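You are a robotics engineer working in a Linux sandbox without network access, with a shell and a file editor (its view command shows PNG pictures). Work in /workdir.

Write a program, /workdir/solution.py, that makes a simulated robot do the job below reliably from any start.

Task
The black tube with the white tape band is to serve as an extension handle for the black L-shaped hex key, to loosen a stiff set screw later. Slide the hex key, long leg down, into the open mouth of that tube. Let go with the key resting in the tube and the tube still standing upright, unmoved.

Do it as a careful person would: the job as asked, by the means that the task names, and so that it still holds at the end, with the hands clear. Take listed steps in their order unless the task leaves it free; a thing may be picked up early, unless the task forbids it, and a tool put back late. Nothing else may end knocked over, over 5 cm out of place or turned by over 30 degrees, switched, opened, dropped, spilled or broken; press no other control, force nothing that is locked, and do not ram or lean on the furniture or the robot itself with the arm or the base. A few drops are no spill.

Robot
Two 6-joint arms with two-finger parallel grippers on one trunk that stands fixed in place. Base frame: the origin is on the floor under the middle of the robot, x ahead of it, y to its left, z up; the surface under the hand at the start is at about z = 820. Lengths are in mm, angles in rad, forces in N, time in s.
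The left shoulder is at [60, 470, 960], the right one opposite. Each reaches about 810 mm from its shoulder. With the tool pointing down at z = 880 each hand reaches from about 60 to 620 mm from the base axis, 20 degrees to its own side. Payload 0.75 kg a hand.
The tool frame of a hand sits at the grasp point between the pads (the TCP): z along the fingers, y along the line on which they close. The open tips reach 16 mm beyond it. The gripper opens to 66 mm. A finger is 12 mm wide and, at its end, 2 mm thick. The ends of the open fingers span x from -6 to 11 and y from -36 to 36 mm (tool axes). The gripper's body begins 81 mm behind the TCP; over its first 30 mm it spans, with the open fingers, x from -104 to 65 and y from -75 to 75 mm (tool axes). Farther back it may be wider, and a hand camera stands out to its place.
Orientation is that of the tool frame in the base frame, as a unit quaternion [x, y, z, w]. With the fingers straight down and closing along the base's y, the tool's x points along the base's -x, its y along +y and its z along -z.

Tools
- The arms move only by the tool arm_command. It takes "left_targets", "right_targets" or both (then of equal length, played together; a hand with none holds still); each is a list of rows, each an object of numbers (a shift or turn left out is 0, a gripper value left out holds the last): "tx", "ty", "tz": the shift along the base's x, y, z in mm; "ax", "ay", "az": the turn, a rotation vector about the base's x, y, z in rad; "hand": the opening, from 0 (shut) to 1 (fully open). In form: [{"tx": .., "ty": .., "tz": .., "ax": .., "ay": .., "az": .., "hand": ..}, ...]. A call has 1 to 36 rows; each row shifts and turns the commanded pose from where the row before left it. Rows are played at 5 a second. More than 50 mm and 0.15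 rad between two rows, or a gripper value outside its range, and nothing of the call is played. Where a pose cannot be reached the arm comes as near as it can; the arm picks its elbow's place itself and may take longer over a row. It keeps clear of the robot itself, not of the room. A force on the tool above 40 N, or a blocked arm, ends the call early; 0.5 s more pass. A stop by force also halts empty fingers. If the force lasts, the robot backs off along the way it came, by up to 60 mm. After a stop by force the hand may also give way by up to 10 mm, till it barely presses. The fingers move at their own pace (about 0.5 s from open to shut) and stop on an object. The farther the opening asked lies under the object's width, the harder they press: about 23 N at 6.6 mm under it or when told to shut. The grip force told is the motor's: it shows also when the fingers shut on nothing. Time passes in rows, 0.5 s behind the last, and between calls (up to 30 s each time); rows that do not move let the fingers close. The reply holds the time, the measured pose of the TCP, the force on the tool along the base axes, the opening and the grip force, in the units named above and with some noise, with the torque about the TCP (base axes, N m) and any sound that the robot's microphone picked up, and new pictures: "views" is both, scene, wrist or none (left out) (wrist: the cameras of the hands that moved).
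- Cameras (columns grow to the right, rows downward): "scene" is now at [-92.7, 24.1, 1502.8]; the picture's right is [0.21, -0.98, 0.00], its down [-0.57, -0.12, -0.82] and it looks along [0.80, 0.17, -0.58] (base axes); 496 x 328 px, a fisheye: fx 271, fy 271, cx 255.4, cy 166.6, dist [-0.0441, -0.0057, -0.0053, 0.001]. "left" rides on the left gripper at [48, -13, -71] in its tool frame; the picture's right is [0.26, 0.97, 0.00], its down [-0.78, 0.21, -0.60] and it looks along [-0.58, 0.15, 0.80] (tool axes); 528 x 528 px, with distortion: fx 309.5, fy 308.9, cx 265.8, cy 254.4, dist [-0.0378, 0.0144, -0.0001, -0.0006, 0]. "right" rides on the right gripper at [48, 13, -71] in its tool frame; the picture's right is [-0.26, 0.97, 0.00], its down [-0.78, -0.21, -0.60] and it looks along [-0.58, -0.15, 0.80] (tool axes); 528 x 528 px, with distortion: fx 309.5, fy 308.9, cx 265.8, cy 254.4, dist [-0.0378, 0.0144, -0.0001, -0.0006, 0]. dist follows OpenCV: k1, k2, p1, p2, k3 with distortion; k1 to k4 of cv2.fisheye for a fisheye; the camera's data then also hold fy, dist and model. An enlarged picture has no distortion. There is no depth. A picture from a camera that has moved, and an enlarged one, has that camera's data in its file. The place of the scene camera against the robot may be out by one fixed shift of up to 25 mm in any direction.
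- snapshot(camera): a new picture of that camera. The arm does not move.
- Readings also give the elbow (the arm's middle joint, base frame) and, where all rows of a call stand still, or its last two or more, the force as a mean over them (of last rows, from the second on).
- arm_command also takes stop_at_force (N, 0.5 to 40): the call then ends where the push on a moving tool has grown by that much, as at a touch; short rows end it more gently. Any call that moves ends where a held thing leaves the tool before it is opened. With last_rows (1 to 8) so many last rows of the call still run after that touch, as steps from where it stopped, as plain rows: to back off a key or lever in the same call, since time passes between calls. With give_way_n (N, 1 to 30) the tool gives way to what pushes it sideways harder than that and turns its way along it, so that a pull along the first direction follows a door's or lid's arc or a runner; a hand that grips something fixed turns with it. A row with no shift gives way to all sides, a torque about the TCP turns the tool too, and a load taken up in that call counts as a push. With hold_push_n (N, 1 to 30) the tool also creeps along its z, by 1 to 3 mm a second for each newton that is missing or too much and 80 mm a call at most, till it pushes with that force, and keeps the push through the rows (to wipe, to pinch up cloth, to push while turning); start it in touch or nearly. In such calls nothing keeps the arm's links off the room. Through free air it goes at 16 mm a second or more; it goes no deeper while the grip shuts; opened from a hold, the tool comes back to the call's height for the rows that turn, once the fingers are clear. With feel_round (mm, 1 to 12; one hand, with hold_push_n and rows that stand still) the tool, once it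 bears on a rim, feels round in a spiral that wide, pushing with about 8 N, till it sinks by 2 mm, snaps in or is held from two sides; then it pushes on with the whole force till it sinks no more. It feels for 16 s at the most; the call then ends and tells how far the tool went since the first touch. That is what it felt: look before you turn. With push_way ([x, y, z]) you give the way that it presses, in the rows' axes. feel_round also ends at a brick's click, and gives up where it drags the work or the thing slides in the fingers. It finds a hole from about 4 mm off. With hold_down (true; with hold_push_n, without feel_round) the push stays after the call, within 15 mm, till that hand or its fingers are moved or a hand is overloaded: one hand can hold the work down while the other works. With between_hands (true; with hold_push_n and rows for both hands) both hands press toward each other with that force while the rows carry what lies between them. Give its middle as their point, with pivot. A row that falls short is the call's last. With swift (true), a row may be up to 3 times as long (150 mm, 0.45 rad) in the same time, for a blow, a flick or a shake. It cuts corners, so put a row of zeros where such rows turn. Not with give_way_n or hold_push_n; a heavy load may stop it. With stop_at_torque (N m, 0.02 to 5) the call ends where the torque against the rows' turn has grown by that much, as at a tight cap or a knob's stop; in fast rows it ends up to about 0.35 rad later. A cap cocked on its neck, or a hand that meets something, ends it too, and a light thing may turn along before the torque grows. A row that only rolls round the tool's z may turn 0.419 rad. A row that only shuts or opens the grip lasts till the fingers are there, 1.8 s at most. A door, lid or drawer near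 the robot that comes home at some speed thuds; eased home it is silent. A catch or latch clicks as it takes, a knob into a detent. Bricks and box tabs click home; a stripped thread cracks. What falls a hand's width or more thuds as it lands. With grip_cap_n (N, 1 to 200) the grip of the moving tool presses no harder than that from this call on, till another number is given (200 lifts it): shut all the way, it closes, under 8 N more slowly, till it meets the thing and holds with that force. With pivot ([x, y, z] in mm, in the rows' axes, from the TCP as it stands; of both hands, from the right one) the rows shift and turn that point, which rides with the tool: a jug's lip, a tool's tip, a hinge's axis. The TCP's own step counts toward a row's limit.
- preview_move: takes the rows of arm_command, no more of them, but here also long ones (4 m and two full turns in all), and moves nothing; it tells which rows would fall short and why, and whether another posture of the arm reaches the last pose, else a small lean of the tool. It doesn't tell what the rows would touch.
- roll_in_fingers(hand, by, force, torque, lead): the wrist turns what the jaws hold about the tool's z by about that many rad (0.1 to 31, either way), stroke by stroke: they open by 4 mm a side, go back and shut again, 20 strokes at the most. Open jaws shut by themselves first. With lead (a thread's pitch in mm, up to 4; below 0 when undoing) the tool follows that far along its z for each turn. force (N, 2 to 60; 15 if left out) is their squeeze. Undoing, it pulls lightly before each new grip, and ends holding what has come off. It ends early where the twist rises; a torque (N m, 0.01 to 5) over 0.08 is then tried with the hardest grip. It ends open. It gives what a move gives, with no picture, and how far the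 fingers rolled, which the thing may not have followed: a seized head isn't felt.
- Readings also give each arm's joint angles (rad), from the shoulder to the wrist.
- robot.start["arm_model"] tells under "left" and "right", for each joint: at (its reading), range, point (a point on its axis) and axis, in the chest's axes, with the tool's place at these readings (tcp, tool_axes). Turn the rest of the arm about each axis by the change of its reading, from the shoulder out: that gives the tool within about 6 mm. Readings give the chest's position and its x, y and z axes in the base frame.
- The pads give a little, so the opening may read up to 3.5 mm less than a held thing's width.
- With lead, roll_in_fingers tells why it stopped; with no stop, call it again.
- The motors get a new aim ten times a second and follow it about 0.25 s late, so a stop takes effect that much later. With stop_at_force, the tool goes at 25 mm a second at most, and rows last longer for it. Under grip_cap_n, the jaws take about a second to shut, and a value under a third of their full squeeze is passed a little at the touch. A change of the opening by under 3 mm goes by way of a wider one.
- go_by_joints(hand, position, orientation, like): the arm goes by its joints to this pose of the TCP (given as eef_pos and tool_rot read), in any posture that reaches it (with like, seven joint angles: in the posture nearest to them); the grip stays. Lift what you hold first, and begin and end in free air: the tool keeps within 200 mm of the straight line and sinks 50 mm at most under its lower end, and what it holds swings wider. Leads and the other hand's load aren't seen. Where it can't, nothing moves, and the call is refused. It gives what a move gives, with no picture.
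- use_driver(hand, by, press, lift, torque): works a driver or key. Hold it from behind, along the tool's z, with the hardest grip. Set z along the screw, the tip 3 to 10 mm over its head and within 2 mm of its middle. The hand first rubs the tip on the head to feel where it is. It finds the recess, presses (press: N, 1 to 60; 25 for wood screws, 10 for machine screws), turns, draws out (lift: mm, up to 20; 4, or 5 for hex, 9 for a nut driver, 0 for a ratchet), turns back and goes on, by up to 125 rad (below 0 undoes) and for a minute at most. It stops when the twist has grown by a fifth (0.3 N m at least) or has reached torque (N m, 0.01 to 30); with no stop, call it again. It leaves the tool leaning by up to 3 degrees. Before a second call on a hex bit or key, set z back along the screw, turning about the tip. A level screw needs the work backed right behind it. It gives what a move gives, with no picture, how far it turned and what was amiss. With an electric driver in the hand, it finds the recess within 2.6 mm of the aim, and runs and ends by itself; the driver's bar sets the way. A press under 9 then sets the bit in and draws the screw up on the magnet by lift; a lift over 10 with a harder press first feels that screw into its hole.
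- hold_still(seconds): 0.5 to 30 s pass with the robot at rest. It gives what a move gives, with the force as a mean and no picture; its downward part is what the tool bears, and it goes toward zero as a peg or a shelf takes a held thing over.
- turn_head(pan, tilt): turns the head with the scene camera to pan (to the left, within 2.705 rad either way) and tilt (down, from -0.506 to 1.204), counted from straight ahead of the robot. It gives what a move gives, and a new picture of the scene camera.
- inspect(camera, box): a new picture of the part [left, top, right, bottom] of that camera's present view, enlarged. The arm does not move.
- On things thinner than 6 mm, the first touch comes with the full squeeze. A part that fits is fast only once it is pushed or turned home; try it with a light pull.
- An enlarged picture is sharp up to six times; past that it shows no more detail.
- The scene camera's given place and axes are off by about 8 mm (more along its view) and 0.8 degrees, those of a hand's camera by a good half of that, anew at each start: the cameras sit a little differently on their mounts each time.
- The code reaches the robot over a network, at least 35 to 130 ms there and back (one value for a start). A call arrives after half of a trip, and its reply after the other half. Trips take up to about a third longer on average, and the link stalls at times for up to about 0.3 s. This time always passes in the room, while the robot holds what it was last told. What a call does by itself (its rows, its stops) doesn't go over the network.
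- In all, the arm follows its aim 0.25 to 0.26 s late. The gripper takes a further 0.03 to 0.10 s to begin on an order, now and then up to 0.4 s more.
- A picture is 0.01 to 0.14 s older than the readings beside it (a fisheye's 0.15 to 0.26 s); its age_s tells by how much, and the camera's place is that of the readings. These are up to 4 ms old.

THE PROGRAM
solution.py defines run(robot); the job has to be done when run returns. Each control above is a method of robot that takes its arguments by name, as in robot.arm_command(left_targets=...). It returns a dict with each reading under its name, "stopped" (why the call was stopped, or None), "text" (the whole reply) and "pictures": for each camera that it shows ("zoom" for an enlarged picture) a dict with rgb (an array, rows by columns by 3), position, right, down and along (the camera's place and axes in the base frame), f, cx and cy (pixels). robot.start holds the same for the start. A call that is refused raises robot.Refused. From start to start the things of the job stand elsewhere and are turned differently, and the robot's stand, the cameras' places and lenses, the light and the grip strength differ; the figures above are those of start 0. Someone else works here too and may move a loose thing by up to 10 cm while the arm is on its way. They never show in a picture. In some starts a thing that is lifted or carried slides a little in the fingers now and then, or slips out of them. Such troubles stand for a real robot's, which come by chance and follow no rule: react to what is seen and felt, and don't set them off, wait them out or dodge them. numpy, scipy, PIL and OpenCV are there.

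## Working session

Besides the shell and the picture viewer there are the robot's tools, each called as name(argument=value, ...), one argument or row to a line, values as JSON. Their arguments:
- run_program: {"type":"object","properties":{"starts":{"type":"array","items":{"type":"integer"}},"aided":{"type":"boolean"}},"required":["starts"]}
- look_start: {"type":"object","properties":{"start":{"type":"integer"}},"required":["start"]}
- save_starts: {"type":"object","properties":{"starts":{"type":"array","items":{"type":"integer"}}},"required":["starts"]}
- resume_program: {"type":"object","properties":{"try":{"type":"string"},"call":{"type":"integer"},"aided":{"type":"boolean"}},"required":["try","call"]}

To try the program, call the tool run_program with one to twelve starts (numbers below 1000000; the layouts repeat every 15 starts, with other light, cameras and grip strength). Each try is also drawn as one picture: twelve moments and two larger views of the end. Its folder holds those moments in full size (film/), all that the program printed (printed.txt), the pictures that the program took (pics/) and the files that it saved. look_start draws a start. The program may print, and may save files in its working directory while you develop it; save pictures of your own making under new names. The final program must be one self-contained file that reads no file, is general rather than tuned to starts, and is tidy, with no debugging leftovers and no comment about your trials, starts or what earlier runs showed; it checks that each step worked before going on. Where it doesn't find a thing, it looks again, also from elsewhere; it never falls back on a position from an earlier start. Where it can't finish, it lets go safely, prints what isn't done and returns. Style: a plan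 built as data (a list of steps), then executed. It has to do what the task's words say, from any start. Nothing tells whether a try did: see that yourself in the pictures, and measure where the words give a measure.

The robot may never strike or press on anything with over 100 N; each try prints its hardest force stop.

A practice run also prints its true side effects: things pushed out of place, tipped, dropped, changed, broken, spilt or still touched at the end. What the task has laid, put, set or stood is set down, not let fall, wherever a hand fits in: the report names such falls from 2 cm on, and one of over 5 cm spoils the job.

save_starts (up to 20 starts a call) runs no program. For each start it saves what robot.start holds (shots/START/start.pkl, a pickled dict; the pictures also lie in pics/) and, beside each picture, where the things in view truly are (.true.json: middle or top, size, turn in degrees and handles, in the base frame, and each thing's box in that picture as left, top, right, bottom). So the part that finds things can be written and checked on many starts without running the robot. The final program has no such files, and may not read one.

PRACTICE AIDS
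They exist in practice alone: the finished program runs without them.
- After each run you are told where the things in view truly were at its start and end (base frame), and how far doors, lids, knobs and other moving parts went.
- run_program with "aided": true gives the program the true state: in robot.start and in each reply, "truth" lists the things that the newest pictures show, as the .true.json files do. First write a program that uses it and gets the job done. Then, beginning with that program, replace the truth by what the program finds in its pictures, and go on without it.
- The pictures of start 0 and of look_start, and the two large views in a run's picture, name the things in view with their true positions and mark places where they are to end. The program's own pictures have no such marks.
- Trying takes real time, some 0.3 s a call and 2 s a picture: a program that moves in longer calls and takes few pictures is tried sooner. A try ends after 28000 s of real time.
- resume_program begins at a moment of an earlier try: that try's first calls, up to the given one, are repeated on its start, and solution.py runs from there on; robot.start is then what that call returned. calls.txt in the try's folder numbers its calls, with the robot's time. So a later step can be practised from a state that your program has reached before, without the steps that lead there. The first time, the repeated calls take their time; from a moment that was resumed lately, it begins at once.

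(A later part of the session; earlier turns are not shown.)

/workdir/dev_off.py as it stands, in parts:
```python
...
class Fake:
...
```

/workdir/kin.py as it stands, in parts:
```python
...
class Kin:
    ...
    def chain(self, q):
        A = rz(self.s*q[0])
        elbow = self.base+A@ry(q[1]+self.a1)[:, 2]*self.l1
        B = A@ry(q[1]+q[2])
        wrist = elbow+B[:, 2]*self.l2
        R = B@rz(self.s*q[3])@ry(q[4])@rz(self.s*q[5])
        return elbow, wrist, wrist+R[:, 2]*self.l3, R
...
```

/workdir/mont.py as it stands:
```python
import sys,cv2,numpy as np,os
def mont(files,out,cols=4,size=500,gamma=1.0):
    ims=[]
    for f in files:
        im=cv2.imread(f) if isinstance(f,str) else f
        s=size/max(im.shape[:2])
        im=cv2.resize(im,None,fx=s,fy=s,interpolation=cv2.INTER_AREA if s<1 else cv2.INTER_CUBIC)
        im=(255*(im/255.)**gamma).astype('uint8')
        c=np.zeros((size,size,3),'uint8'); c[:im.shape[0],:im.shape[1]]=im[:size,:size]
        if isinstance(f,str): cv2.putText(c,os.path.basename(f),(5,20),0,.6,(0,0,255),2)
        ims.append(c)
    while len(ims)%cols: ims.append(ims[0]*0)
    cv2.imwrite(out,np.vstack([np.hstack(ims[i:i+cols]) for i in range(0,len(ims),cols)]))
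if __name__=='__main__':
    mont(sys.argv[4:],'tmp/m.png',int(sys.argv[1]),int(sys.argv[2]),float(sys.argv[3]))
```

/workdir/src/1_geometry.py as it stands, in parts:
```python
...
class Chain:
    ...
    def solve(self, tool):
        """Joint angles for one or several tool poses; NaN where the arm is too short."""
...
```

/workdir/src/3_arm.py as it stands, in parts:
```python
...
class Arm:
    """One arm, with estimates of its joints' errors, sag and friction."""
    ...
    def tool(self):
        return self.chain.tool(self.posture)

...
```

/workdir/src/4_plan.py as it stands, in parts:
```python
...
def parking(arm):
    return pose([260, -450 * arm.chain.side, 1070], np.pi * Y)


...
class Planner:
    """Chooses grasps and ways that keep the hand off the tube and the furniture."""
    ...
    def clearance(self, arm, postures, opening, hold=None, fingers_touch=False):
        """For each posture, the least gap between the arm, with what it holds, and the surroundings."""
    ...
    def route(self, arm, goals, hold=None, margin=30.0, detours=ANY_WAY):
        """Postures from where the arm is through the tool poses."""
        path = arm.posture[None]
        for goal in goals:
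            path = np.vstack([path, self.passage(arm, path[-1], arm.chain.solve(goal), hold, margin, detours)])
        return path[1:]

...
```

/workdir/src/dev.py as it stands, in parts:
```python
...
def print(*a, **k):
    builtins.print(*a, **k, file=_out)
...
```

```bash
cd /workdir && cat src/3_arm.py; cat src/dev.py; cat dev_off.py; cat runs/032_start81/calls.txt | head -20; cat runs/032_start74/calls.txt
```

```text
# ---------------------------------------------------------------- arms and belief

class Arm:
    """One arm, with estimates of its joints' errors, sag and friction."""

    SAG = np.array([0, -22, -6, 0, 3, 0]) * 1e-3
    FRICTION = np.array([2.5, 17, 6, 2, 3, 3]) * 1e-3
    JITTER = np.array([2, 2, 2.5, 4, 3, 5]) * 1e-3

    def __init__(self, robot, hand):
        self.robot, self.hand = robot, hand
        self.chain = Chain(robot.start, hand)
        self.read(robot.start)
        self.told, self.anchored = self.chain.tool(self.q), False
        self.forget_lag()
        self.offset, self.last_seen = np.zeros(6), self.q
        self.mount, self.mount_hits = None, 50
        self.view(robot.start["pictures"][hand])

    def read(self, reply):
        self.q = np.array(reply[self.hand + "_joint angles"])[Chain.JOINTS]
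        self.opening = reply[self.hand + "_width"]

    @property
    def posture(self):
        return self.q + self.offset

    @property
    def tool(self):
        return self.chain.tool(self.posture)

    @property
    def holds_key(self):
        return 2.5 < self.opening < 7

    def view(self, picture):
        """A picture of the hand's camera as a view in the tool frame, the fingers hidden."""
        view = View(self.hand, picture).within(self.chain.tool(self.q))
        if self.opening > FULL_OPENING - 5 or self.mount is None and not self.holds_key:
            fit, mount = fit_mount(view, self.opening)
            if convincing(fit, self.mount_hits + 1, 0.75):
                self.mount, self.mount_hits = mount, fit.hits
        if self.mount is not None:
            view = view.at(self.mount)
        return view.without(*(finger_body(self.opening, side, 55) for side in (1, -1)))

    def bodies(self):
        """The convex parts of forearm and hand, as points in the base frame."""
        forearm, tool = self.chain.frames(self.posture)
        fingers = [finger_body(self.opening, side, 90) for side in (1, -1)]
        return [place(forearm, FOREARM)] + [place(tool, part) for part in HAND_PARTS + fingers]

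    def command(self, poses, opening=None, **options):
        """Plays the poses as rows; raises Setback if the robot stops short."""
        rows, hand = [], {} if opening is None else {"hand": opening / FULL_OPENING}
        for goal in poses:
            for step in between(self.told, goal, 48.0, 0.145):
                change = np.r_[difference(self.told, step)].tolist()
                rows.append(dict(zip(("tx", "ty", "tz", "ax", "ay", "az"), change), **hand))
                self.told = step
        for first in range(0, len(rows), 36):
            reply = self.robot.arm_command(**{self.hand + "_targets": rows[first:first + 36]}, **options)
            self.read(reply)
            if reply["stopped"]:
                self.told, self.anchored = self.chain.tool(self.q), False
                raise Setback(reply["stopped"])

    def anchor(self):
        """Gives the robot its present aim as an absolute pose, so that no error of the rows remains."""
        self.forget_lag()
        aim = self.chain.tool(self.q + self.lag[:, 0])
        self.read(self.robot.go_by_joints(
            hand=self.hand, position=aim[:3, 3].tolist(), like=np.insert(self.q, 2, 0).tolist(),
            orientation=Rotation.from_matrix(aim[:3, :3]).as_quat().tolist()))
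        self.told, self.anchored = aim, True

    def follow(self, postures, learn=True):
        """Runs through the postures, leading each joint by its sag and its friction."""
        path = np.vstack([self.q, postures - self.offset])
        ways = np.sign(np.diff(path, axis=0)) * (np.ptp(path, axis=0) > 1.2e-3)
        leads = self.lag[:, 0] + ways * self.lag[:, 1]
        aims = np.vstack([path[0] + leads[0], path[1:] + leads])
        self.command(self.chain.tool(aims))
        if learn:
            self.learn_lag(aims[-1] - self.q, self.q - path[0], ways[-1])

    def go(self, postures):
        """Follows a route through free air and checks that the arm got to its end."""
        self.follow(postures)
        if np.abs(self.posture - postures[-1]).max() > 0.25:
            self.anchor()
            raise Setback("the arm did not get where it was sent")

    def forget_lag(self):
        self.lag = np.c_[self.SAG, self.FRICTION]
        self.lag_cov = np.array([np.diag([friction / 2, friction / 3]) ** 2 for friction in self.FRICTION])

    def learn_lag(self, lead, travel, way):
        """Kalman update of each joint's sag and friction from the lead that it came to rest with."""
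        drift = self.FRICTION * min(0.03 + 0.5 * norm(travel), 0.4)
        for j in range(6):
            cov = self.lag_cov[j] + np.diag([drift[j], drift[j] / 2]) ** 2
            slid = np.sign(travel[j]) if 2.5e-3 < abs(travel[j]) < 0.02 else way[j]
            if slid:
                model = np.array([1.0, slid])
                gain = cov @ model / (model @ cov @ model + self.JITTER[j] ** 2)
                self.lag[j] += gain * (lead[j] - model @ self.lag[j])
                cov = cov - np.outer(gain, model @ cov)
            self.lag_cov[j] = cov
        self.lag[:, 1] = self.lag[:, 1].clip(0.2 * self.FRICTION, 3 * self.FRICTION)

    def glide(self, *goals, step=10.0, learn=True):
        """Goes straight from one tool pose to the next."""
        path = np.vstack([self.chain.line(a, b, step) for a, b in zip((self.tool, *goals), goals)])
        if self.chain.slack(path) < min(self.chain.slack(self.posture), 0) - 0.08:
            raise Setback("the arm cannot follow the way")
        self.follow(path, learn)

    def settle(self, goal, within=1.5, tries=4):
        for _ in range(tries):
            if norm(difference(self.tool, goal)[0]) < within:
                return
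            self.glide(goal)

    def touch_down(self, goal):
        """Goes down till the bench stops the hand; returns how far above the goal that was."""
        height = np.inf
        for depth in np.arange(2.5, 15, 2):
            self.glide(pose(-depth * Z) @ goal, step=4.0, learn=False)
            before, height = height, self.tool[2, 3] - goal[2, 3]
            if height + depth > 2 and (height < 0.5 or before - height < 0.5):
                return height
        raise Setback("the bench is not where it was seen")

    def ease(self, press=0.0):
        """Takes the strain out of the joints, but for a slight downward press."""
        self.command([pose(-press * Z) @ self.chain.tool(self.q + self.lag[:, 0])])

    def grip(self, opening):
        self.command([self.told] * 2, opening)


class Belief:
    """One Kalman filter over the errors of the joints, of the head camera and of the things' poses.

    Its parts are the joint offsets of each arm, the correction of the head camera's frame, the
    poses of the tube and of the key, and the hold: the key's pose in the holder's tool frame.
    Changes give a new belief.
    """

    PARTS = ["left", "right", "head", "tube", "key", "hold"]
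    OUTLINES = {"tube": tube_outline, "key": key_outline, "hold": key_outline}
    JOINT_SPREAD = [0.02, 0.015, 0.015, 0.04, 0.03, 0.05]
    HEAD_SPREAD = [15, 15, 15, 0.014, 0.014, 0.014]
    PICTURE_SPREAD = [0.3, 0.3, 0.3, 0.003, 0.003, 0.003]

    def __init__(self, arms, head_position):
        self.arms, self.holder = {arm.hand: arm for arm in arms}, None
        self.pivots = {"head": head_position, "hold": PINCH}
        self.values = {"left": np.zeros(6), "right": np.zeros(6), "head": np.eye(4)}
        self.cov = np.diag(np.r_[self.JOINT_SPREAD, self.JOINT_SPREAD, self.HEAD_SPREAD, np.zeros(18)]) ** 2

    def index(self, part):
        return 6 * self.PARTS.index(part) + np.arange(6)

    def changed(self, **changes):
        belief = copy.copy(self)
        vars(belief).update(changes)
        return belief

    def loosened(self, part, spread):
        cov = self.cov.copy()
        cov[self.index(part), self.index(part)] += np.square(spread)
        return self.changed(cov=cov)

    def forgetting(self, *parts):
        kept = np.repeat([part not in parts for part in self.PARTS], 6)
        return self.changed(cov=self.cov * np.outer(kept, kept),
                            values={part: value for part, value in self.values.items() if part not in parts})

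    def placing(self, part, value, spread):
        belief = self.forgetting(part).loosened(part, spread)
        return belief.changed(values={**belief.values, part: value})

    def value(self, part, errors):
        value, change = self.values[part], errors[..., self.index(part)]
        if part in self.arms:
            return value + change
        return nudged(value, change, self.pivots.get(part, value[:3, 3]))

    def where(self, part, errors=np.zeros(36)):
        """The pose in the base frame of a tool, of the head camera's frame or of a thing."""
        value = self.value(part, errors)
        if part in self.arms:
            return self.arms[part].chain.tool(self.arms[part].q + value)
        return self.where(self.holder, errors) @ value if part == "hold" else value

    def uncluttered(self, view, thing):
        """The view in the base frame, with whatever may cover the thing hidden."""
        bodies = [body for arm in self.arms.values() for body in arm.bodies()] if view.eye == "head" else []
        if thing != "tube" and "tube" in self.values:
            bodies.append(place(self.values["tube"], TUBE_BODY))
        if thing == "tube" and "hold" in self.values:
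            bodies += [place(self.where("hold"), leg) for leg in KEY_LEGS]
        return view.at(self.where(view.eye) @ view.camera).without(*bodies)

    def seeing(self, view, thing):
        """The belief after fitting the thing's outline in a view, and that fit."""
        errors = 1e-5 * np.eye(37, 36, -1)
        relative = inv(self.where(view.eye, errors)) @ self.where(thing, errors)
        changes = inv(relative[0]) @ relative[1:]
        slopes = np.c_[changes[:, :3, 3], changes[:, [2, 0, 1], [1, 2, 0]]].T / 1e-5
        view = self.uncluttered(view, thing).within(self.where(thing))
        range_error = np.r_[0.01 * view.camera[:3, 3], 0, 0, 0]
        prior = slopes @ self.cov @ slopes.T + np.diag(self.PICTURE_SPREAD) ** 2 + np.outer(range_error, range_error)
        fits = [fit_outline(self.OUTLINES[thing], lambda x: seen.within(pose(x[:3], x[3:])), prior)
                for seen in ([view] if thing == "tube" else [view, view.dulled(LONG_LEG / 3 * X)])]
        fit = max(fits, key=lambda fit: fit.score)
        gain = self.cov @ slopes.T @ inv(prior)
        belief = self.changed(values={part: self.value(part, gain @ fit.mean) for part in self.values},
                              cov=self.cov - gain @ (prior - fit.cov) @ gain.T)
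        dbg('see', view, thing, fit)
        return belief, fit


import pickle, traceback, builtins, io, time, os
np.set_printoptions(precision=1, suppress=True, linewidth=200)
_out = io.StringIO()
def print(*a, **k):
    builtins.print(*a, **k, file=_out)
class Spy:
    def __init__(self, robot):
        self._r, self.log, self.start, self.Refused = robot, [('start', {}, robot.start)], robot.start, robot.Refused
        self.truth, self.t, self.sees = {}, 0, []
        self.job = self.step = self.dropped = None; self.drops = 0; self.cut = False; self.rng = np.random.default_rng()
        self.note(robot.start)
    def note(self, r):
        for t in r.get('truth', []): self.truth[t['name']] = t
        self.t = r.get('time_s', self.t)
    def meddle(self, kw):
        job = self.job
        if not job or not job.arm or job.hold is None or not job.arm.holds_key or self.drops >= TEST.get('drops', 0): return
        rows = kw.get(job.arm.hand + '_targets')
        if self.step not in TEST.get('steps', ['turn the key upright']) or not rows or len(rows) < TEST.get('least', 10) or 'hand' in rows[0]: return
        k = int(self.rng.uniform(*TEST.get('share', (0.3, 1)))*(len(rows)-2))
        T = job.arm.tool
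        for x in rows[:k+1]: T = nudged(T, np.array([x[n] for n in ('tx', 'ty', 'tz', 'ax', 'ay', 'az')]), T[:3, 3])
        rows[k]['hand'] = TEST.get('open', 9)/66; rows[k+1]['hand'] = 0; del rows[k+3:]
        job.arm.told = self.told0
        for x in rows: job.arm.told = nudged(job.arm.told, np.array([x[n] for n in ('tx', 'ty', 'tz', 'ax', 'ay', 'az')]), job.arm.told[:3, 3])
        key = T @ job.hold; self.drops += 1
        self.dropped = place(key, np.array([[44.6, 15.1, 0]]))[0]
        print('DROP at', self.dropped, 'low %.0f' % (place(key, KEY_SPINE)[:, 2].min()-BENCH), 'tool down %.0f' % np.degrees(np.arccos(-T[2, 2])), 'leg down %.0f' % np.degrees(np.arcsin(-key[2, 0])))
        self.cut = True
    def __getattr__(self, name):
        def call(**kw):
            if name == 'arm_command': self.meddle(kw)
            r = getattr(self._r, name)(**kw)
            self.log.append((name, kw, r)); self.note(r)
            odd = [l for l in r['text'].split('\n') if not l.startswith(('left', 'right', 'chest', 'head', 'time', 'taken', 'stops so', '1.', '2.', '3.', '4.', '5.', '6.', '7.', '8.', 'sound: none'))]
            if odd: print('  #%d' % (len(self.log)-1), name, ' | '.join(odd)[:200])
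            if self.cut:
                self.cut = False
                if r['stopped']: return r
                self.job.arm.read(r); print('   after: w', self.job.arm.opening)
                raise Setback('test drop')
            return r
        return call
def dbg(what, *a):
    n = len(SPY.log)-1
    tk, tt = SPY.truth.get('hex key'), SPY.truth.get('white-taped tube')
    mid = lambda T: place(T, np.array([[44.6, 15.1, 0]]))[0]
    job = a[0]
    if what == 'step': print('%d t%.0f STEP %s' % (n, SPY.t, a[0])); SPY.step = a[0]
    if what == 'found':
        SPY.job = job
        if SPY.dropped is not None and tk: print('LANDED', np.array(tk['centre'])-SPY.dropped, 'dist %.0f' % norm((np.array(tk['centre'])-SPY.dropped)[:2])); SPY.dropped = None
    if what == 'see': SPY.sees.append((n, a[0].within(pose(a[2].mean[:3], a[2].mean[3:])), a[1], a[2]))
    if what == 'trials':
        k = int(np.argmax([t[0] for t in job])); SPY.trial = 'hyp %d/%d %.2f (%.0f %.0f)' % (k, len(job), job[k][1], job[0][0], job[1][0])
    if what in ('found', 'end'):
        print(n, what, 'key', mid(job.key), 'tube', job.tube[:2, 3], 'true', tk and tk['centre'], tt and tt['centre'])
    if what == 'adopt' and a[1] != 16 and a[0]:
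        f = max((t[1] for t in a[0]), key=lambda f: f.score); print(n, '   fit%d' % a[1], '%d/%d' % (f.hits, f.seen), '%.2f' % (f.hits/max(f.seen, 1)), len(a[0]))
    if what == 'moved': print(n, 'tube shift', difference(a[0], a[1])[0])
    if what == 'hover':
        print(n, 'hover', job.arm.hand, 'direct' if job.grasp.final else 'shift', 'head' if a[1] else 'NOHEAD', 'hand' if a[2] else 'NOHAND', mid(job.key)[:2].round(), 'tube', job.tube[:2, 3].round(), 'true', tk and tk['centre'][:2], tt and tt['centre'][:2])
    if what == 'take':
        print(n, 'take err', difference(job.key @ inv(job.grasp.hold), job.arm.tool)[0], 'off', np.degrees(job.arm.offset))
    if what == 'touch':
        print(n, 'touch', place(inv(job.key @ inv(job.grasp.hold)) @ job.arm.tool, FINGERTIP[None])[0]-FINGERTIP)
    if what == 'watch':
        key, h = job.belief.where('hold'), job.hold
        est = mid(key)-job.tube[:3, 3]
        tr = np.array(tk['centre'])-np.r_[tt['centre'][:2], BENCH] if tk and tt else est
        print(n, 't%.0f watch' % SPY.t, 'T' if a[1] else '-', SPY.trial, 'w%.1f' % job.arm.opening, 'grip', place(h, 29*Y[None])[0], 'roll %.1f piv %.1f' % (np.degrees(np.arcsin(h[2, 0])), np.degrees(np.arctan2(h[2, 1], -h[0, 1]))), 'e-t', est-tr, 'tilt %.0f' % np.degrees(np.arccos(abs(key[2, 2]))), tk and tk['tilt'])
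    if what == 'steer':
        print('     steer', a[1].height, a[2][0], a[2][1][:2])
def draw_sees():
    os.makedirs('sees', exist_ok=True)
    groups = {}
    for n, view, thing, fit in SPY.sees: groups.setdefault((n, view.eye), {}).setdefault(thing, []).append((view, fit))
    for (n, eye), things in groups.items():
        im = None; y = 16
        for thing, fits in things.items():
            view, fit = max(fits, key=lambda p: p[1].score)
            if im is None:
                cam = 'zoom' if eye == 'head' else eye
                cands = [r['pictures'][cam]['rgb'] for _, _, r in SPY.log[:n+1] if cam in r.get('pictures', {})][-10:]
                rgb = min(cands, key=lambda c: np.nanmean(np.abs(c.max(2)[::8, ::8]-view.grey[::8, ::8])) if c.shape[:2] == view.grey.shape else 1e9)
                im = (255*(rgb[..., ::-1]/255)**.7).astype('uint8')
            im = im.copy(); m = np.isnan(view.grey).astype('uint8'); im[(m-cv2.erode(m, np.ones((3, 3)))) > 0] = (255, 0, 255)
            o = Belief.OUTLINES[thing](view); off, st = edge_offsets(view, o, 2)
            seen = np.isfinite(view.sample(o.pixels+3*o.normals)+view.sample(o.pixels-3*o.normals)) & o.used
            for p, s, h in zip(o.pixels, seen, (np.abs(off) < 1.2) & (st > 3)):
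                if np.abs(p).max() < 3000: cv2.circle(im, tuple((p*16).astype(int).tolist()), 18, (255, 128, 0) if not s else (0, 255, 0) if h else (0, 0, 255), -1, cv2.LINE_AA, 4)
            cv2.putText(im, '%s %d/%d' % (thing, fit.hits, fit.seen), (300, y), 0, .55, (0, 255, 255), 2); y += 18
        cv2.imwrite('sees/%03d_%s.jpg' % (n, eye), im)
_command = Arm.command
def command(self, *a, **k):
    SPY.told0 = self.told
    return _command(self, *a, **k)
Arm.command = command
TEST = {}
_run = run
def run(robot):
    global SPY
    SPY = Spy(robot)
    try:
        _run(SPY)
    except Exception:
        _out.write(traceback.format_exc()); builtins.print(traceback.format_exc()[-400:])
    open('out.txt', 'w').write(_out.getvalue())
    pickle.dump(SPY.log, open('log.pkl', 'wb'))
    draw_sees()
import pickle, time, glob, json, sys
for f in sorted(glob.glob('/workdir/src/[1-5]_*.py')): exec(compile(open(f).read(), f, 'exec'))
np.set_printoptions(precision=2, suppress=True, linewidth=200)
LAY = [(345,95,-23,427,-85),(396,77,14,285,-98),(343,117,126,376,-3),(370,273,-16,409,-141),(381,233,-31,539,-46),(447,214,-161,418,129),(294,21,57,465,-178),(370,143,-3,479,132),(514,182,173,322,-21),(546,147,-9,433,5),(404,237,43,436,-158),(318,104,74,506,-20),(468,58,62,420,-191),(478,53,95,397,33),(283,220,-51,312,61)]
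def key_pose(x, y, yaw, flip=False):
    return pose([x, y, 822.5], Z*np.radians(yaw)) @ spin(X, np.pi*flip) @ frame([44.6, -15.1, 0], np.diag([-1., 1, -1]))
class Fake:
    def __init__(s, n): s.start = pickle.load(open(f'/workdir/shots/{n}/start.pkl', 'rb'))
def draw(view, outline_of, rgb, k=1):
    im = cv2.resize((255*(rgb[..., ::-1]/255)**.7).astype('uint8'), None, fx=k, fy=k, interpolation=cv2.INTER_CUBIC)
    o = outline_of(view); off, st = edge_offsets(view, o, 2)
    seen = np.isfinite(view.sample(o.pixels+2*o.normals)) & o.used
    for p, s, h in zip(o.pixels, seen, (np.abs(off) < 1.2) & (st > 3)):
        if np.abs(p).max() < 3000: cv2.circle(im, tuple(((p*k+(k-1)/2)*16).astype(int).tolist()), 20, (255, 128, 0) if not s else (0, 255, 0) if h else (0, 0, 255), -1, cv2.LINE_AA, 4)
    return im
1 3.2 s turn_head
2 7.9 s arm_command
3 8.6 s go_by_joints
4 11.4 s arm_command
5 12.2 s go_by_joints
6 12.3 s inspect
7 12.4 s inspect
8 23.2 s arm_command
9 23.3 s snapshot
10 24.1 s inspect
11 24.5 s inspect
12 31.6 s arm_command
13 31.6 s inspect
14 31.8 s inspect
15 42.5 s arm_command
16 42.5 s snapshot
17 43.4 s inspect
18 43.8 s inspect
19 50.9 s arm_command
20 50.9 s inspect
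1 2.9 s turn_head
2 5.3 s arm_command
3 6.1 s go_by_joints
```

```bash
cd /workdir && python mont.py 3 520 0.7 runs/032_start81/pics/001_scene.png runs/032_start81/pics/007_zoom.png runs/032_start81/pics/008_zoom.png runs/032_start81/pics/011_right.png runs/032_start81/pics/012_zoom.png runs/032_start81/pics/013_zoom.png
```

```text
(no output)
```

View /workdir/tmp/m.png

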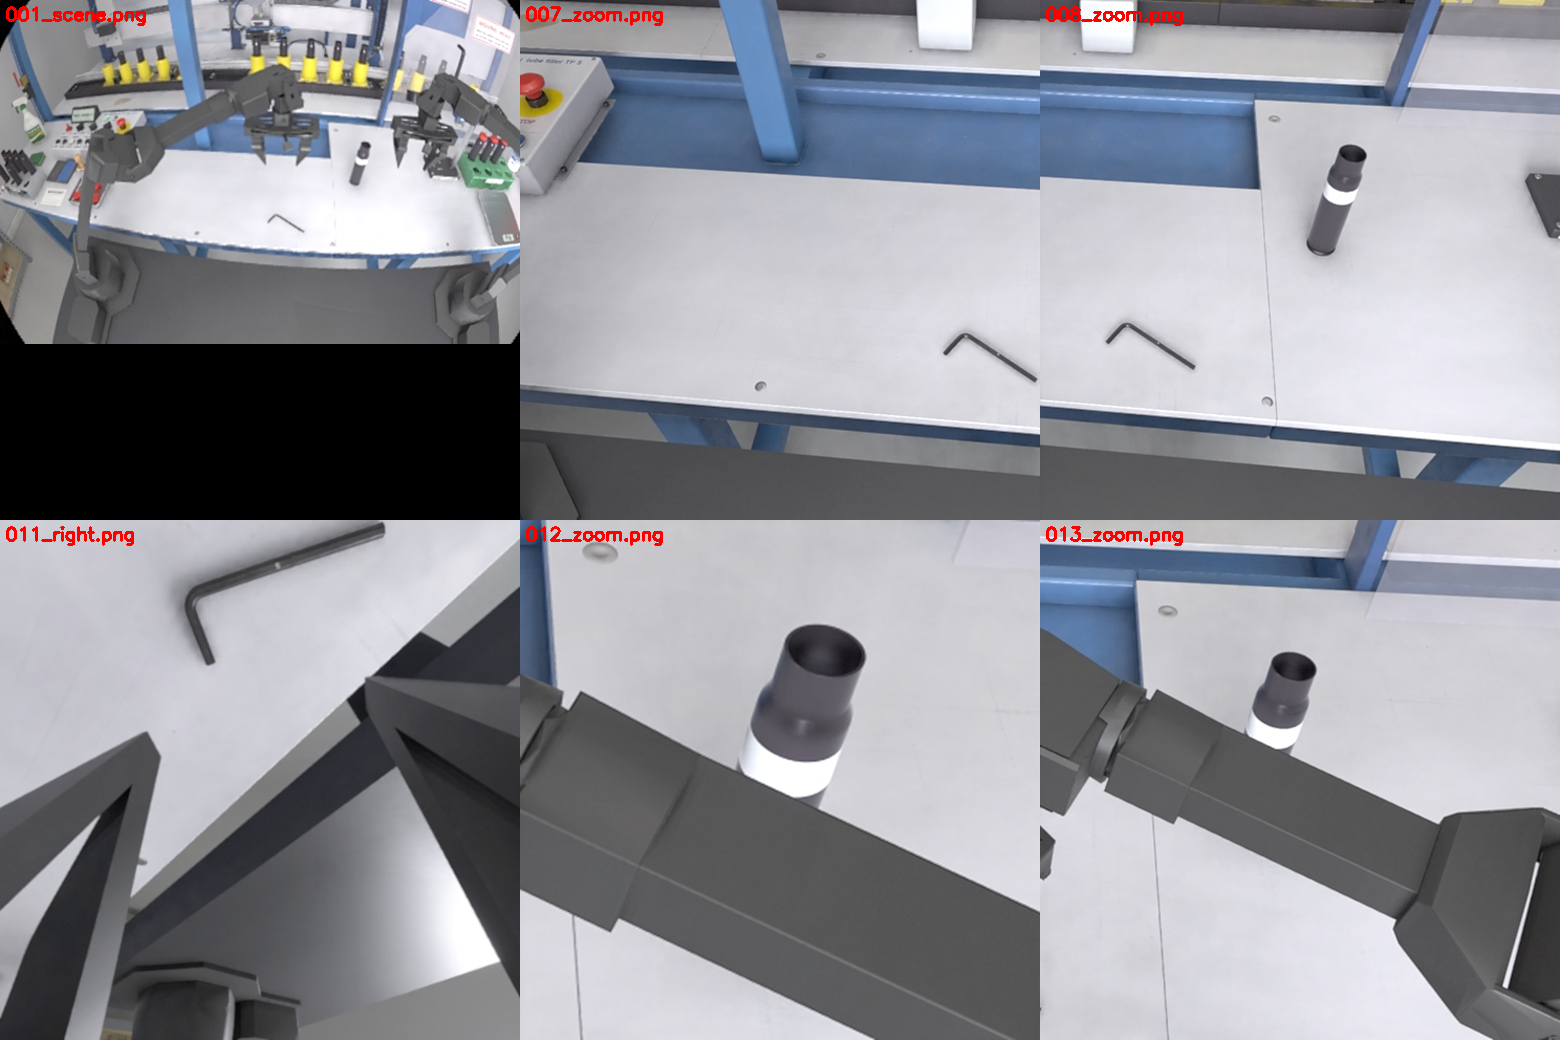

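save_starts(
  starts=[74,81],
)

```text
shots/74: start.pkl, pics/000_scene.true.json, pics/000_right.true.json, pics/000_left.true.json
shots/81: start.pkl, pics/000_scene.true.json, pics/000_right.true.json, pics/000_left.true.json
```

```bash
cd /workdir && ./build.sh && cat build.sh final.sh && ls shots | wc -l
```

```text
#!/bin/sh
cd /workdir && cat src/[1-5]_*.py src/dev.py > solution.py
#!/bin/sh
cd /workdir && cat src/[1-5]_*.py | grep -v "^ *dbg(" > solution.py && python -m pyflakes solution.py 2>/dev/null; python -c "import ast;ast.parse(open('/workdir/solution.py').read())"; wc -l solution.py
82
```

```bash
cd /workdir && cat > o23.py <<'EOF'
from dev_off import *
import os
def dbg(*a): pass
for n in sorted(map(int, os.listdir('shots'))):
    r = Fake(n); arms = [Arm(r, 'left'), Arm(r, 'right')]
    p = Planner(arms, None, np.array([-90, 20, 1500.]))
    out = []
    for arm in arms:
        g = p.clearance(arm, [arm.posture, arm.chain.solve(parking(arm))], arm.opening)
        try:
            path = p.route(arm, [parking(arm)]); res = 'ok %d min %.0f' % (len(path), p.clearance(arm, path, arm.opening).min())
        except Setback as e: res = 'FAIL'
        out.append('%s %s %s %s' % (arm.tool[:3, 3].round(), g.round(), res, ''))
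    print(n, *out)
EOF
python o23.py
```

```text
0 [ 269.  109. 1080.] [91. 82.] ok 15 min 82  [ 315. -164. 1073.] [84. 81.] ok 13 min 66 
1 [ 265.  120. 1089.] [100.  82.] ok 15 min 82  [ 331. -126. 1016.] [27. 82.] ok 15 min 30 
2 [ 300.  189. 1093.] [104.  81.] ok 12 min 81  [ 276.  -88. 1052.] [63. 82.] ok 16 min 64 
3 [ 315.  163. 1084.] [95. 82.] ok 13 min 82  [ 287.  -45. 1067.] [79. 82.] ok 18 min 74 
4 [ 383.  257. 1064.] [75. 82.] ok 11 min 75  [ 339.  -99. 1016.] [27. 81.] ok 16 min 30 
5 [ 397.  374. 1079.] [73. 82.] ok 8 min 82  [ 289.   21. 1015.] [26. 82.] ok 21 min 29 
6 [ 341.   93. 1016.] [27. 82.] ok 16 min 30  [ 358. -215. 1069.] [80. 82.] ok 12 min 42 
7 [ 338.  247. 1071.] [82. 82.] ok 10 min 82  [ 289.   -4. 1015.] [26. 82.] ok 20 min 28 
8 [ 349.  232. 1063.] [75. 82.] ok 11 min 75  [ 283.  -63. 1057.] [68. 82.] ok 17 min 68 
9 [ 298.  191. 1116.] [127.  82.] ok 12 min 82  [ 272. -102. 1065.] [76. 82.] ok 16 min 76 
10 [ 324.  143. 1017.] [28. 82.] ok 14 min 31  [ 338. -104. 1047.] [59. 82.] ok 16 min 59 
11 [ 323.  147. 1017.] [28. 82.] ok 14 min 31  [ 283.  -65. 1049.] [60. 82.] ok 17 min 61 
12 [ 346.   75. 1015.] [26. 82.] ok 17 min 28  [ 396. -284. 1064.] [39. 82.] ok 12 min 30 
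13 [ 307.  177. 1081.] [93. 82.] ok 13 min 82  [ 343.  -86. 1015.] [26. 82.] ok 17 min 29 
14 [ 354.  320. 1064.] [75. 82.] ok 8 min 76  [ 289.  -11. 1073.] [84. 82.] ok 21 min 68 
15 [ 331.  125. 1040.] [51. 82.] ok 15 min 53  [ 376. -183. 1017.] [28. 82.] ok 13 min 31 
16 [ 269.  108. 1062.] [73. 81.] ok 15 min 73  [ 332. -121. 1046.] [57. 82.] ok 15 min 58 
17 [ 327.  262. 1083.] [94. 81.] ok 10 min 81  [ 349.  -58. 1015.] [26. 82.] ok 18 min 29 
18 [ 383.  253. 1037.] [48. 82.] ok 11 min 51  [ 337. -107. 1050.] [61. 82.] ok 16 min 60 
19 [ 409.  299. 1040.] [52. 82.] ok 10 min 54  [ 349.  -59. 1015.] [26. 82.] ok 18 min 28 
20 [ 337.  302. 1140.] [134.  82.] ok 9 min 82  [ 289.   15. 1015.] [26. 82.] ok 21 min 30 
23 [ 354.  224. 1050.] [61. 82.] ok 11 min 63  [ 349.  -62. 1015.] [27. 82.] ok 18 min 29 
74 [ 328.  343. 1135.] [143.  82.] ok 8 min 82  [ 396. -469. 1037.] [ 0. 82.] FAIL 
81 [ 352.   40. 1015.] [26. 82.] ok 19 min 28  [ 335. -251. 1050.] [61. 82.] ok 10 min 47 
100 [ 354.  222. 1068.] [79. 82.] ok 11 min 79  [ 332. -124. 1050.] [61. 82.] ok 15 min 62 
101 [ 262.  124. 1076.] [88. 81.] ok 15 min 81  [ 343.  -84. 1015.] [26. 82.] ok 17 min 29 
102 [ 279.   79. 1064.] [75. 81.] ok 16 min 74  [ 342. -241. 1058.] [69. 82.] ok 11 min 45 
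103 [ 375.  185. 1017.] [28. 82.] ok 13 min 32  [ 328. -133. 1052.] [63. 82.] ok 15 min 62 
104 [ 316.  334. 1063.] [75. 82.] ok 7 min 76  [ 353.  -20. 1014.] [25. 82.] ok 20 min 29 
105 [ 262.  125. 1091.] [102.  82.] ok 15 min 82  [ 269. -109. 1080.] [92. 82.] ok 15 min 82 
106 [ 325.  141. 1017.] [28. 82.] ok 14 min 32  [ 313. -165. 1096.] [107.  82.] ok 13 min 66 
107 [ 347.  234. 1046.] [57. 82.] ok 11 min 59  [ 345.  -77. 1016.] [27. 82.] ok 17 min 29 
108 [ 291.  202. 1110.] [121.  82.] ok 12 min 82  [ 349.  -55. 1016.] [27. 82.] ok 18 min 29 
109 [ 367.  272. 1045.] [56. 82.] ok 10 min 59  [ 276.  -88. 1054.] [65. 82.] ok 16 min 65 
110 [ 368.  422. 1098.] [102.  82.] ok 6 min 82  [ 354.   -9. 1014.] [25. 82.] ok 22 min 29 
111 [ 285.   53. 1065.] [76. 82.] ok 18 min 74  [ 307. -176. 1081.] [92. 82.] ok 13 min 68 
112 [ 350.  327. 1086.] [97. 82.] ok 8 min 82  [ 353.  -24. 1015.] [26. 82.] ok 19 min 28 
113 [ 320.  270. 1119.] [130.  82.] ok 10 min 82  [ 346.  -77. 1015.] [26. 81.] ok 17 min 29 
114 [ 363.  207. 1043.] [54. 82.] ok 12 min 56  [ 345.  -79. 1016.] [27. 82.] ok 17 min 29 
115 [ 267.  114. 1079.] [90. 82.] ok 15 min 82  [ 278.  -81. 1064.] [75. 82.] ok 16 min 74 
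116 [ 316.  160. 1048.] [59. 82.] ok 13 min 61  [ 282.  -66. 1060.] [72. 82.] ok 17 min 71 
117 [ 333.  122. 1054.] [65. 82.] ok 15 min 66  [ 317. -158. 1039.] [50. 82.] ok 14 min 52 
118 [ 324.  145. 1064.] [75. 81.] ok 14 min 75  [ 278.  -81. 1064.] [75. 82.] ok 16 min 75 
119 [ 381.  351. 1070.] [81. 82.] ok 8 min 81  [ 290.   -2. 1016.] [27. 82.] ok 20 min 29 
120 [ 320.  154. 1057.] [68. 82.] ok 14 min 69  [ 263. -121. 1070.] [81. 82.] ok 15 min 80 
121 [ 336.  114. 1016.] [27. 82.] ok 16 min 30  [ 310. -171. 1059.] [71. 82.] ok 13 min 67 
122 [ 303.  185. 1127.] [138.  81.] ok 13 min 81  [ 348.  -62. 1016.] [27. 81.] ok 18 min 29 
123 [ 310.  173. 1087.] [98. 82.] ok 13 min 82  [ 283.  -62. 1088.] [99. 82.] ok 17 min 76 
124 [ 307.  176. 1102.] [113.  82.] ok 13 min 82  [ 286.  -52. 1084.] [96. 82.] ok 18 min 75 
125 [ 354.  375. 1098.] [110.  82.] ok 7 min 82  [ 289.   19. 1014.] [25. 82.] ok 21 min 29 
126 [ 286.   52. 1080.] [91. 82.] ok 18 min 82  [ 297. -193. 1123.] [134.  82.] ok 13 min 72 
127 [ 401.  298. 1069.] [69. 82.] ok 10 min 80  [ 287.  -35. 1049.] [60. 81.] ok 18 min 60 
128 [ 387.  299. 1060.] [72. 82.] ok 10 min 73  [ 352.  -40. 1015.] [26. 81.] ok 19 min 28 
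129 [ 350.  230. 1074.] [85. 82.] ok 11 min 82  [ 349.  -61. 1015.] [27. 82.] ok 18 min 29 
130 [ 319.  152. 1017.] [28. 82.] ok 14 min 31  [ 333. -119. 1017.] [29. 82.] ok 15 min 32 
131 [ 302.  185. 1099.] [111.  82.] ok 12 min 82  [ 340.  -98. 1038.] [49. 82.] ok 16 min 50 
132 [ 334.  115. 1016.] [27. 82.] ok 15 min 30  [ 293. -200. 1108.] [119.  82.] ok 12 min 74 
133 [ 362.  211. 1057.] [68. 82.] ok 12 min 69  [ 336. -111. 1038.] [50. 82.] ok 16 min 51 
134 [ 301.  338. 1076.] [87. 82.] ok 7 min 82  [ 396. -469. 1037.] [ 0. 82.] FAIL 
135 [ 332.  125. 1017.] [28. 82.] ok 15 min 31  [ 375. -183. 1017.] [28. 82.] ok 13 min 31 
136 [ 329.  132. 1016.] [27. 81.] ok 15 min 30  [ 331. -126. 1017.] [28. 82.] ok 15 min 31 
137 [ 409.  287. 1038.] [49. 82.] ok 11 min 52  [ 343.  -87. 1016.] [27. 82.] ok 17 min 29 
138 [ 376.  185. 1016.] [27. 82.] ok 13 min 31  [ 348.  -62. 1016.] [27. 82.] ok 18 min 29 
139 [ 391.  310. 1049.] [60. 82.] ok 9 min 62  [ 280.  -74. 1061.] [72. 82.] ok 17 min 72 
140 [ 361.  418. 1133.] [110.  82.] ok 7 min 82  [ 290.  -13. 1064.] [75. 82.] ok 20 min 70 
141 [ 344.   85. 1017.] [28. 82.] ok 17 min 30  [ 281. -216. 1138.] [149.  82.] ok 12 min 79 
142 [ 329.  336. 1073.] [84. 82.] ok 7 min 82  [ 287.  -42. 1049.] [60. 82.] ok 18 min 61 
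143 [ 298.  193. 1119.] [130.  82.] ok 12 min 82  [ 339. -102. 1016.] [27. 82.] ok 16 min 30 
144 [ 347.  235. 1095.] [107.  82.] ok 11 min 82  [ 281.  -69. 1070.] [81. 81.] ok 17 min 77 
145 [ 371.  193. 1016.] [27. 82.] ok 13 min 31  [ 341.  -96. 1017.] [28. 82.] ok 16 min 31 
146 [ 366.  203. 1017.] [28. 82.] ok 13 min 32  [ 336. -112. 1016.] [27. 82.] ok 16 min 30 
147 [ 349.   61. 1015.] [26. 82.] ok 18 min 29  [ 357. -216. 1070.] [81. 82.] ok 12 min 42 
148 [ 313.  167. 1074.] [85. 82.] ok 13 min 82  [ 280.  -77. 1077.] [88. 82.] ok 17 min 78 
149 [ 389.  439. 1104.] [81. 82.] ok 7 min 82  [ 290.   14. 1014.] [25. 82.] ok 21 min 29 
150 [ 331.  125. 1017.] [28. 82.] ok 15 min 31  [ 332. -123. 1050.] [62. 82.] ok 15 min 62 
151 [ 261.  127. 1073.] [84. 82.] ok 15 min 82  [ 318. -156. 1049.] [60. 82.] ok 14 min 61 
152 [ 350.  230. 1075.] [86. 82.] ok 11 min 82  [ 275.  -91. 1086.] [97. 82.] ok 16 min 79 
153 [ 292.  201. 1109.] [120.  82.] ok 12 min 82  [ 284.  -58. 1081.] [92. 82.] ok 17 min 75 
154 [ 325.  263. 1116.] [128.  82.] ok 10 min 82  [ 342.  -90. 1015.] [26. 82.] ok 17 min 29 
155 [ 351.  387. 1098.] [109.  82.] ok 6 min 82  [ 290.  -17. 1065.] [76. 82.] ok 20 min 71 
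156 [ 342.   92. 1042.] [53. 82.] ok 16 min 54  [ 384. -233. 1055.] [66. 82.] ok 12 min 31 
157 [ 287.  208. 1118.] [129.  82.] ok 12 min 82  [ 354.  -12. 1016.] [27. 82.] ok 21 min 30 
```

View /workdir/shots/74/pics/000_scene.png

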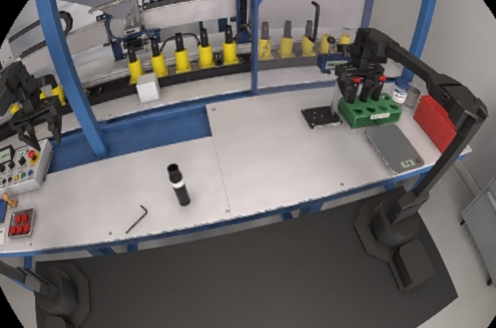

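run_program(
  starts=[81,84],
)

```text
start 81: the program ran to its end; ended at 100 s after 40 calls; force stops 0; side effects: none; picture: runs/034_start81/film.png
truly, at the start (base frame, mm): hex key middle [294.0, 21.0, 822.0], turned 57.0 degrees; short tube top [465.0, -178.0, 831.0], turned 142.0 degrees; white-taped tube middle [465.0, -178.0, 896.0], turned 142.0 degrees; gauge plunger middle [550.0, -500.0, 1096.0], slid to -0.0 (shut 0.0, open 45.0)
truly, at the end (base frame, mm): hex key middle [294.0, 21.0, 822.0], turned 57.0 degrees; short tube top [465.0, -178.0, 831.0], turned 142.0 degrees; gauge plunger middle [550.0, -500.0, 1096.0], slid to -0.0 (shut 0.0, open 45.0); red cap middle [311.0, 629.0, 830.0], turned -90.0 degrees; red cap middle [358.0, 655.0, 830.0], turned -90.0 degrees; red cap middle [311.0, 675.0, 830.0], turned -90.0 degrees; cap tray middle [335.0, 675.0, 829.0], turned -90.0 degrees; red cap middle [561.0, -642.0, 987.0], turned -90.0 degrees; red cap middle [358.0, 701.0, 830.0], turned -90.0 degrees; check scale middle [335.0, -730.0, 829.0], turned -90.0 degrees; red cap middle [311.0, 721.0, 830.0], turned -90.0 degrees; white-taped tube middle [465.0, -178.0, 896.0], turned 142.0 degrees; capped black tube middle [561.0, -642.0, 908.0], turned -90.0 degrees; red cap middle [561.0, -704.0, 987.0], turned -20.0 degrees; capped black tube middle [561.0, -704.0, 908.0], turned -20.0 degrees; emergency stop button middle [607.0, 640.0, 905.0], slid to 0.0 (shut 0.0, open 8.0)
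truly, parts that move: gauge plunger slides from 0 (shut) to 45 (open) mm: -0 at the start, -0 to -0 on the way, -0 at the end; emergency stop button slides from 0 (shut) to 8 (open) mm: 0 at the start, 0 to 0 on the way, 0 at the end; reset button slides from 0 (shut) to 4 (open) mm: -0 at the start, -0 to -0 on the way, -0 at the end; cycle button slides from 0 (shut) to 4 (open) mm: -0 at the start, -0 to -0 on the way, -0 at the end; fill button slides from 0 (shut) to 4 (open) mm: -0 at the start, -0 to -0 on the way, -0 at the end

start 84: the program ran to its end; ended at 165 s after 110 calls; force stops 0; side effects: none; picture: runs/034_start84/film.png
truly, at the start (base frame, mm): hex key middle [546.0, 147.0, 822.0], turned -9.0 degrees; short tube top [433.0, 5.0, 831.0], turned 49.0 degrees; white-taped tube middle [433.0, 5.0, 896.0], turned 49.0 degrees; gauge plunger middle [600.0, -450.0, 1096.0], slid to -0.0 (shut 0.0, open 45.0)
truly, at the end (base frame, mm): hex key middle [453.0, 11.0, 931.0], turned -168.0 degrees; short tube top [433.0, 5.0, 831.0], turned 49.0 degrees; gauge plunger middle [600.0, -450.0, 1096.0], slid to -0.0 (shut 0.0, open 45.0); red cap middle [361.0, 679.0, 830.0], turned -90.0 degrees; check scale middle [385.0, -680.0, 829.0], turned -90.0 degrees; check scale tare button middle [299.0, -735.0, 839.0], slid to -0.0 (shut 0.0, open 2.0); red cap middle [361.0, 725.0, 830.0], turned -90.0 degrees; red cap middle [408.0, 705.0, 830.0], turned -90.0 degrees; cap tray middle [385.0, 725.0, 829.0], turned -90.0 degrees; red cap middle [611.0, -592.0, 987.0], turned -90.0 degrees; red cap middle [408.0, 751.0, 830.0], turned -90.0 degrees; red cap middle [361.0, 771.0, 830.0], turned -90.0 degrees; red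 cap middle [611.0, -654.0, 987.0], turned -20.0 degrees; capped black tube middle [611.0, -592.0, 908.0], turned -90.0 degrees
truly, parts that move: gauge plunger slides from 0 (shut) to 45 (open) mm: -0 at the start, -0 to -0 on the way, -0 at the end; check scale tare button slides from 0 (shut) to 2 (open) mm: -0 at the start, -0 to -0 on the way, -0 at the end
```

```bash
cd /workdir && head -20 runs/034_start81/out.txt | cut -c1-200; grep -n -B6 -A6 "not where it stood" runs/034_start84/out.txt | cut -c1-220; ls runs/034_start81/sees runs/034_start84/sees; grep -l "not where it stood" runs/*/out.txt runs/*/printed.txt
```

```text
1 t3 STEP free the hands
5 t12 STEP find the tube and the key
7    fit30 98/100 0.98 3
7    fit52 101/102 0.99 2
7 found key [278.6   9.5 822.5] tube [ 450.4 -190.8] true None None
7 t12 STEP hover over the key
11    fit30 52/100 0.52 3
Setback at 'hover over the key': the tube is not where it stood.
11 t22 STEP free the hands
12 t30 STEP find the tube and the key
14    fit30 98/100 0.98 3
14    fit52 101/102 0.99 2
14 found key [278.3   9.9 822.5] tube [ 449.7 -190.5] true None None
14 t30 STEP hover over the key
18    fit30 52/100 0.52 3
Setback at 'hover over the key': the tube is not where it stood.
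18 t41 STEP free the hands
19 t48 STEP find the tube and the key
21    fit30 98/100 0.98 3
21    fit52 101/102 0.99 2
runs/034_start81/sees:
007_head.jpg
010_head.jpg
011_head.jpg
014_head.jpg
017_head.jpg
018_head.jpg
021_head.jpg
024_head.jpg
025_head.jpg
028_head.jpg
031_head.jpg
032_head.jpg
035_head.jpg
038_head.jpg
039_head.jpg

runs/034_start84/sees:
007_head.jpg
010_head.jpg
010_left.jpg
011_head.jpg
011_left.jpg
014_head.jpg
015_left.jpg
018_left.jpg
021_left.jpg
032_head.jpg
035_head.jpg
035_left.jpg
036_head.jpg
036_left.jpg
039_head.jpg
040_left.jpg
042_left.jpg
047_left.jpg
054_head.jpg
054_left.jpg
057_head.jpg
057_left.jpg
066_head.jpg
066_left.jpg
067_head.jpg
067_left.jpg
070_head.jpg
071_left.jpg
073_left.jpg
075_left.jpg
082_head.jpg
082_left.jpg
086_head.jpg
086_left.jpg
089_head.jpg
089_left.jpg
092_head.jpg
092_left.jpg
095_head.jpg
095_left.jpg
098_head.jpg
098_left.jpg
101_head.jpg
101_left.jpg
104_head.jpg
104_left.jpg
108_head.jpg
110_head.jpg
runs/034_start81/out.txt
runs/032_start81/printed.txt
runs/032_start84/printed.txt
```

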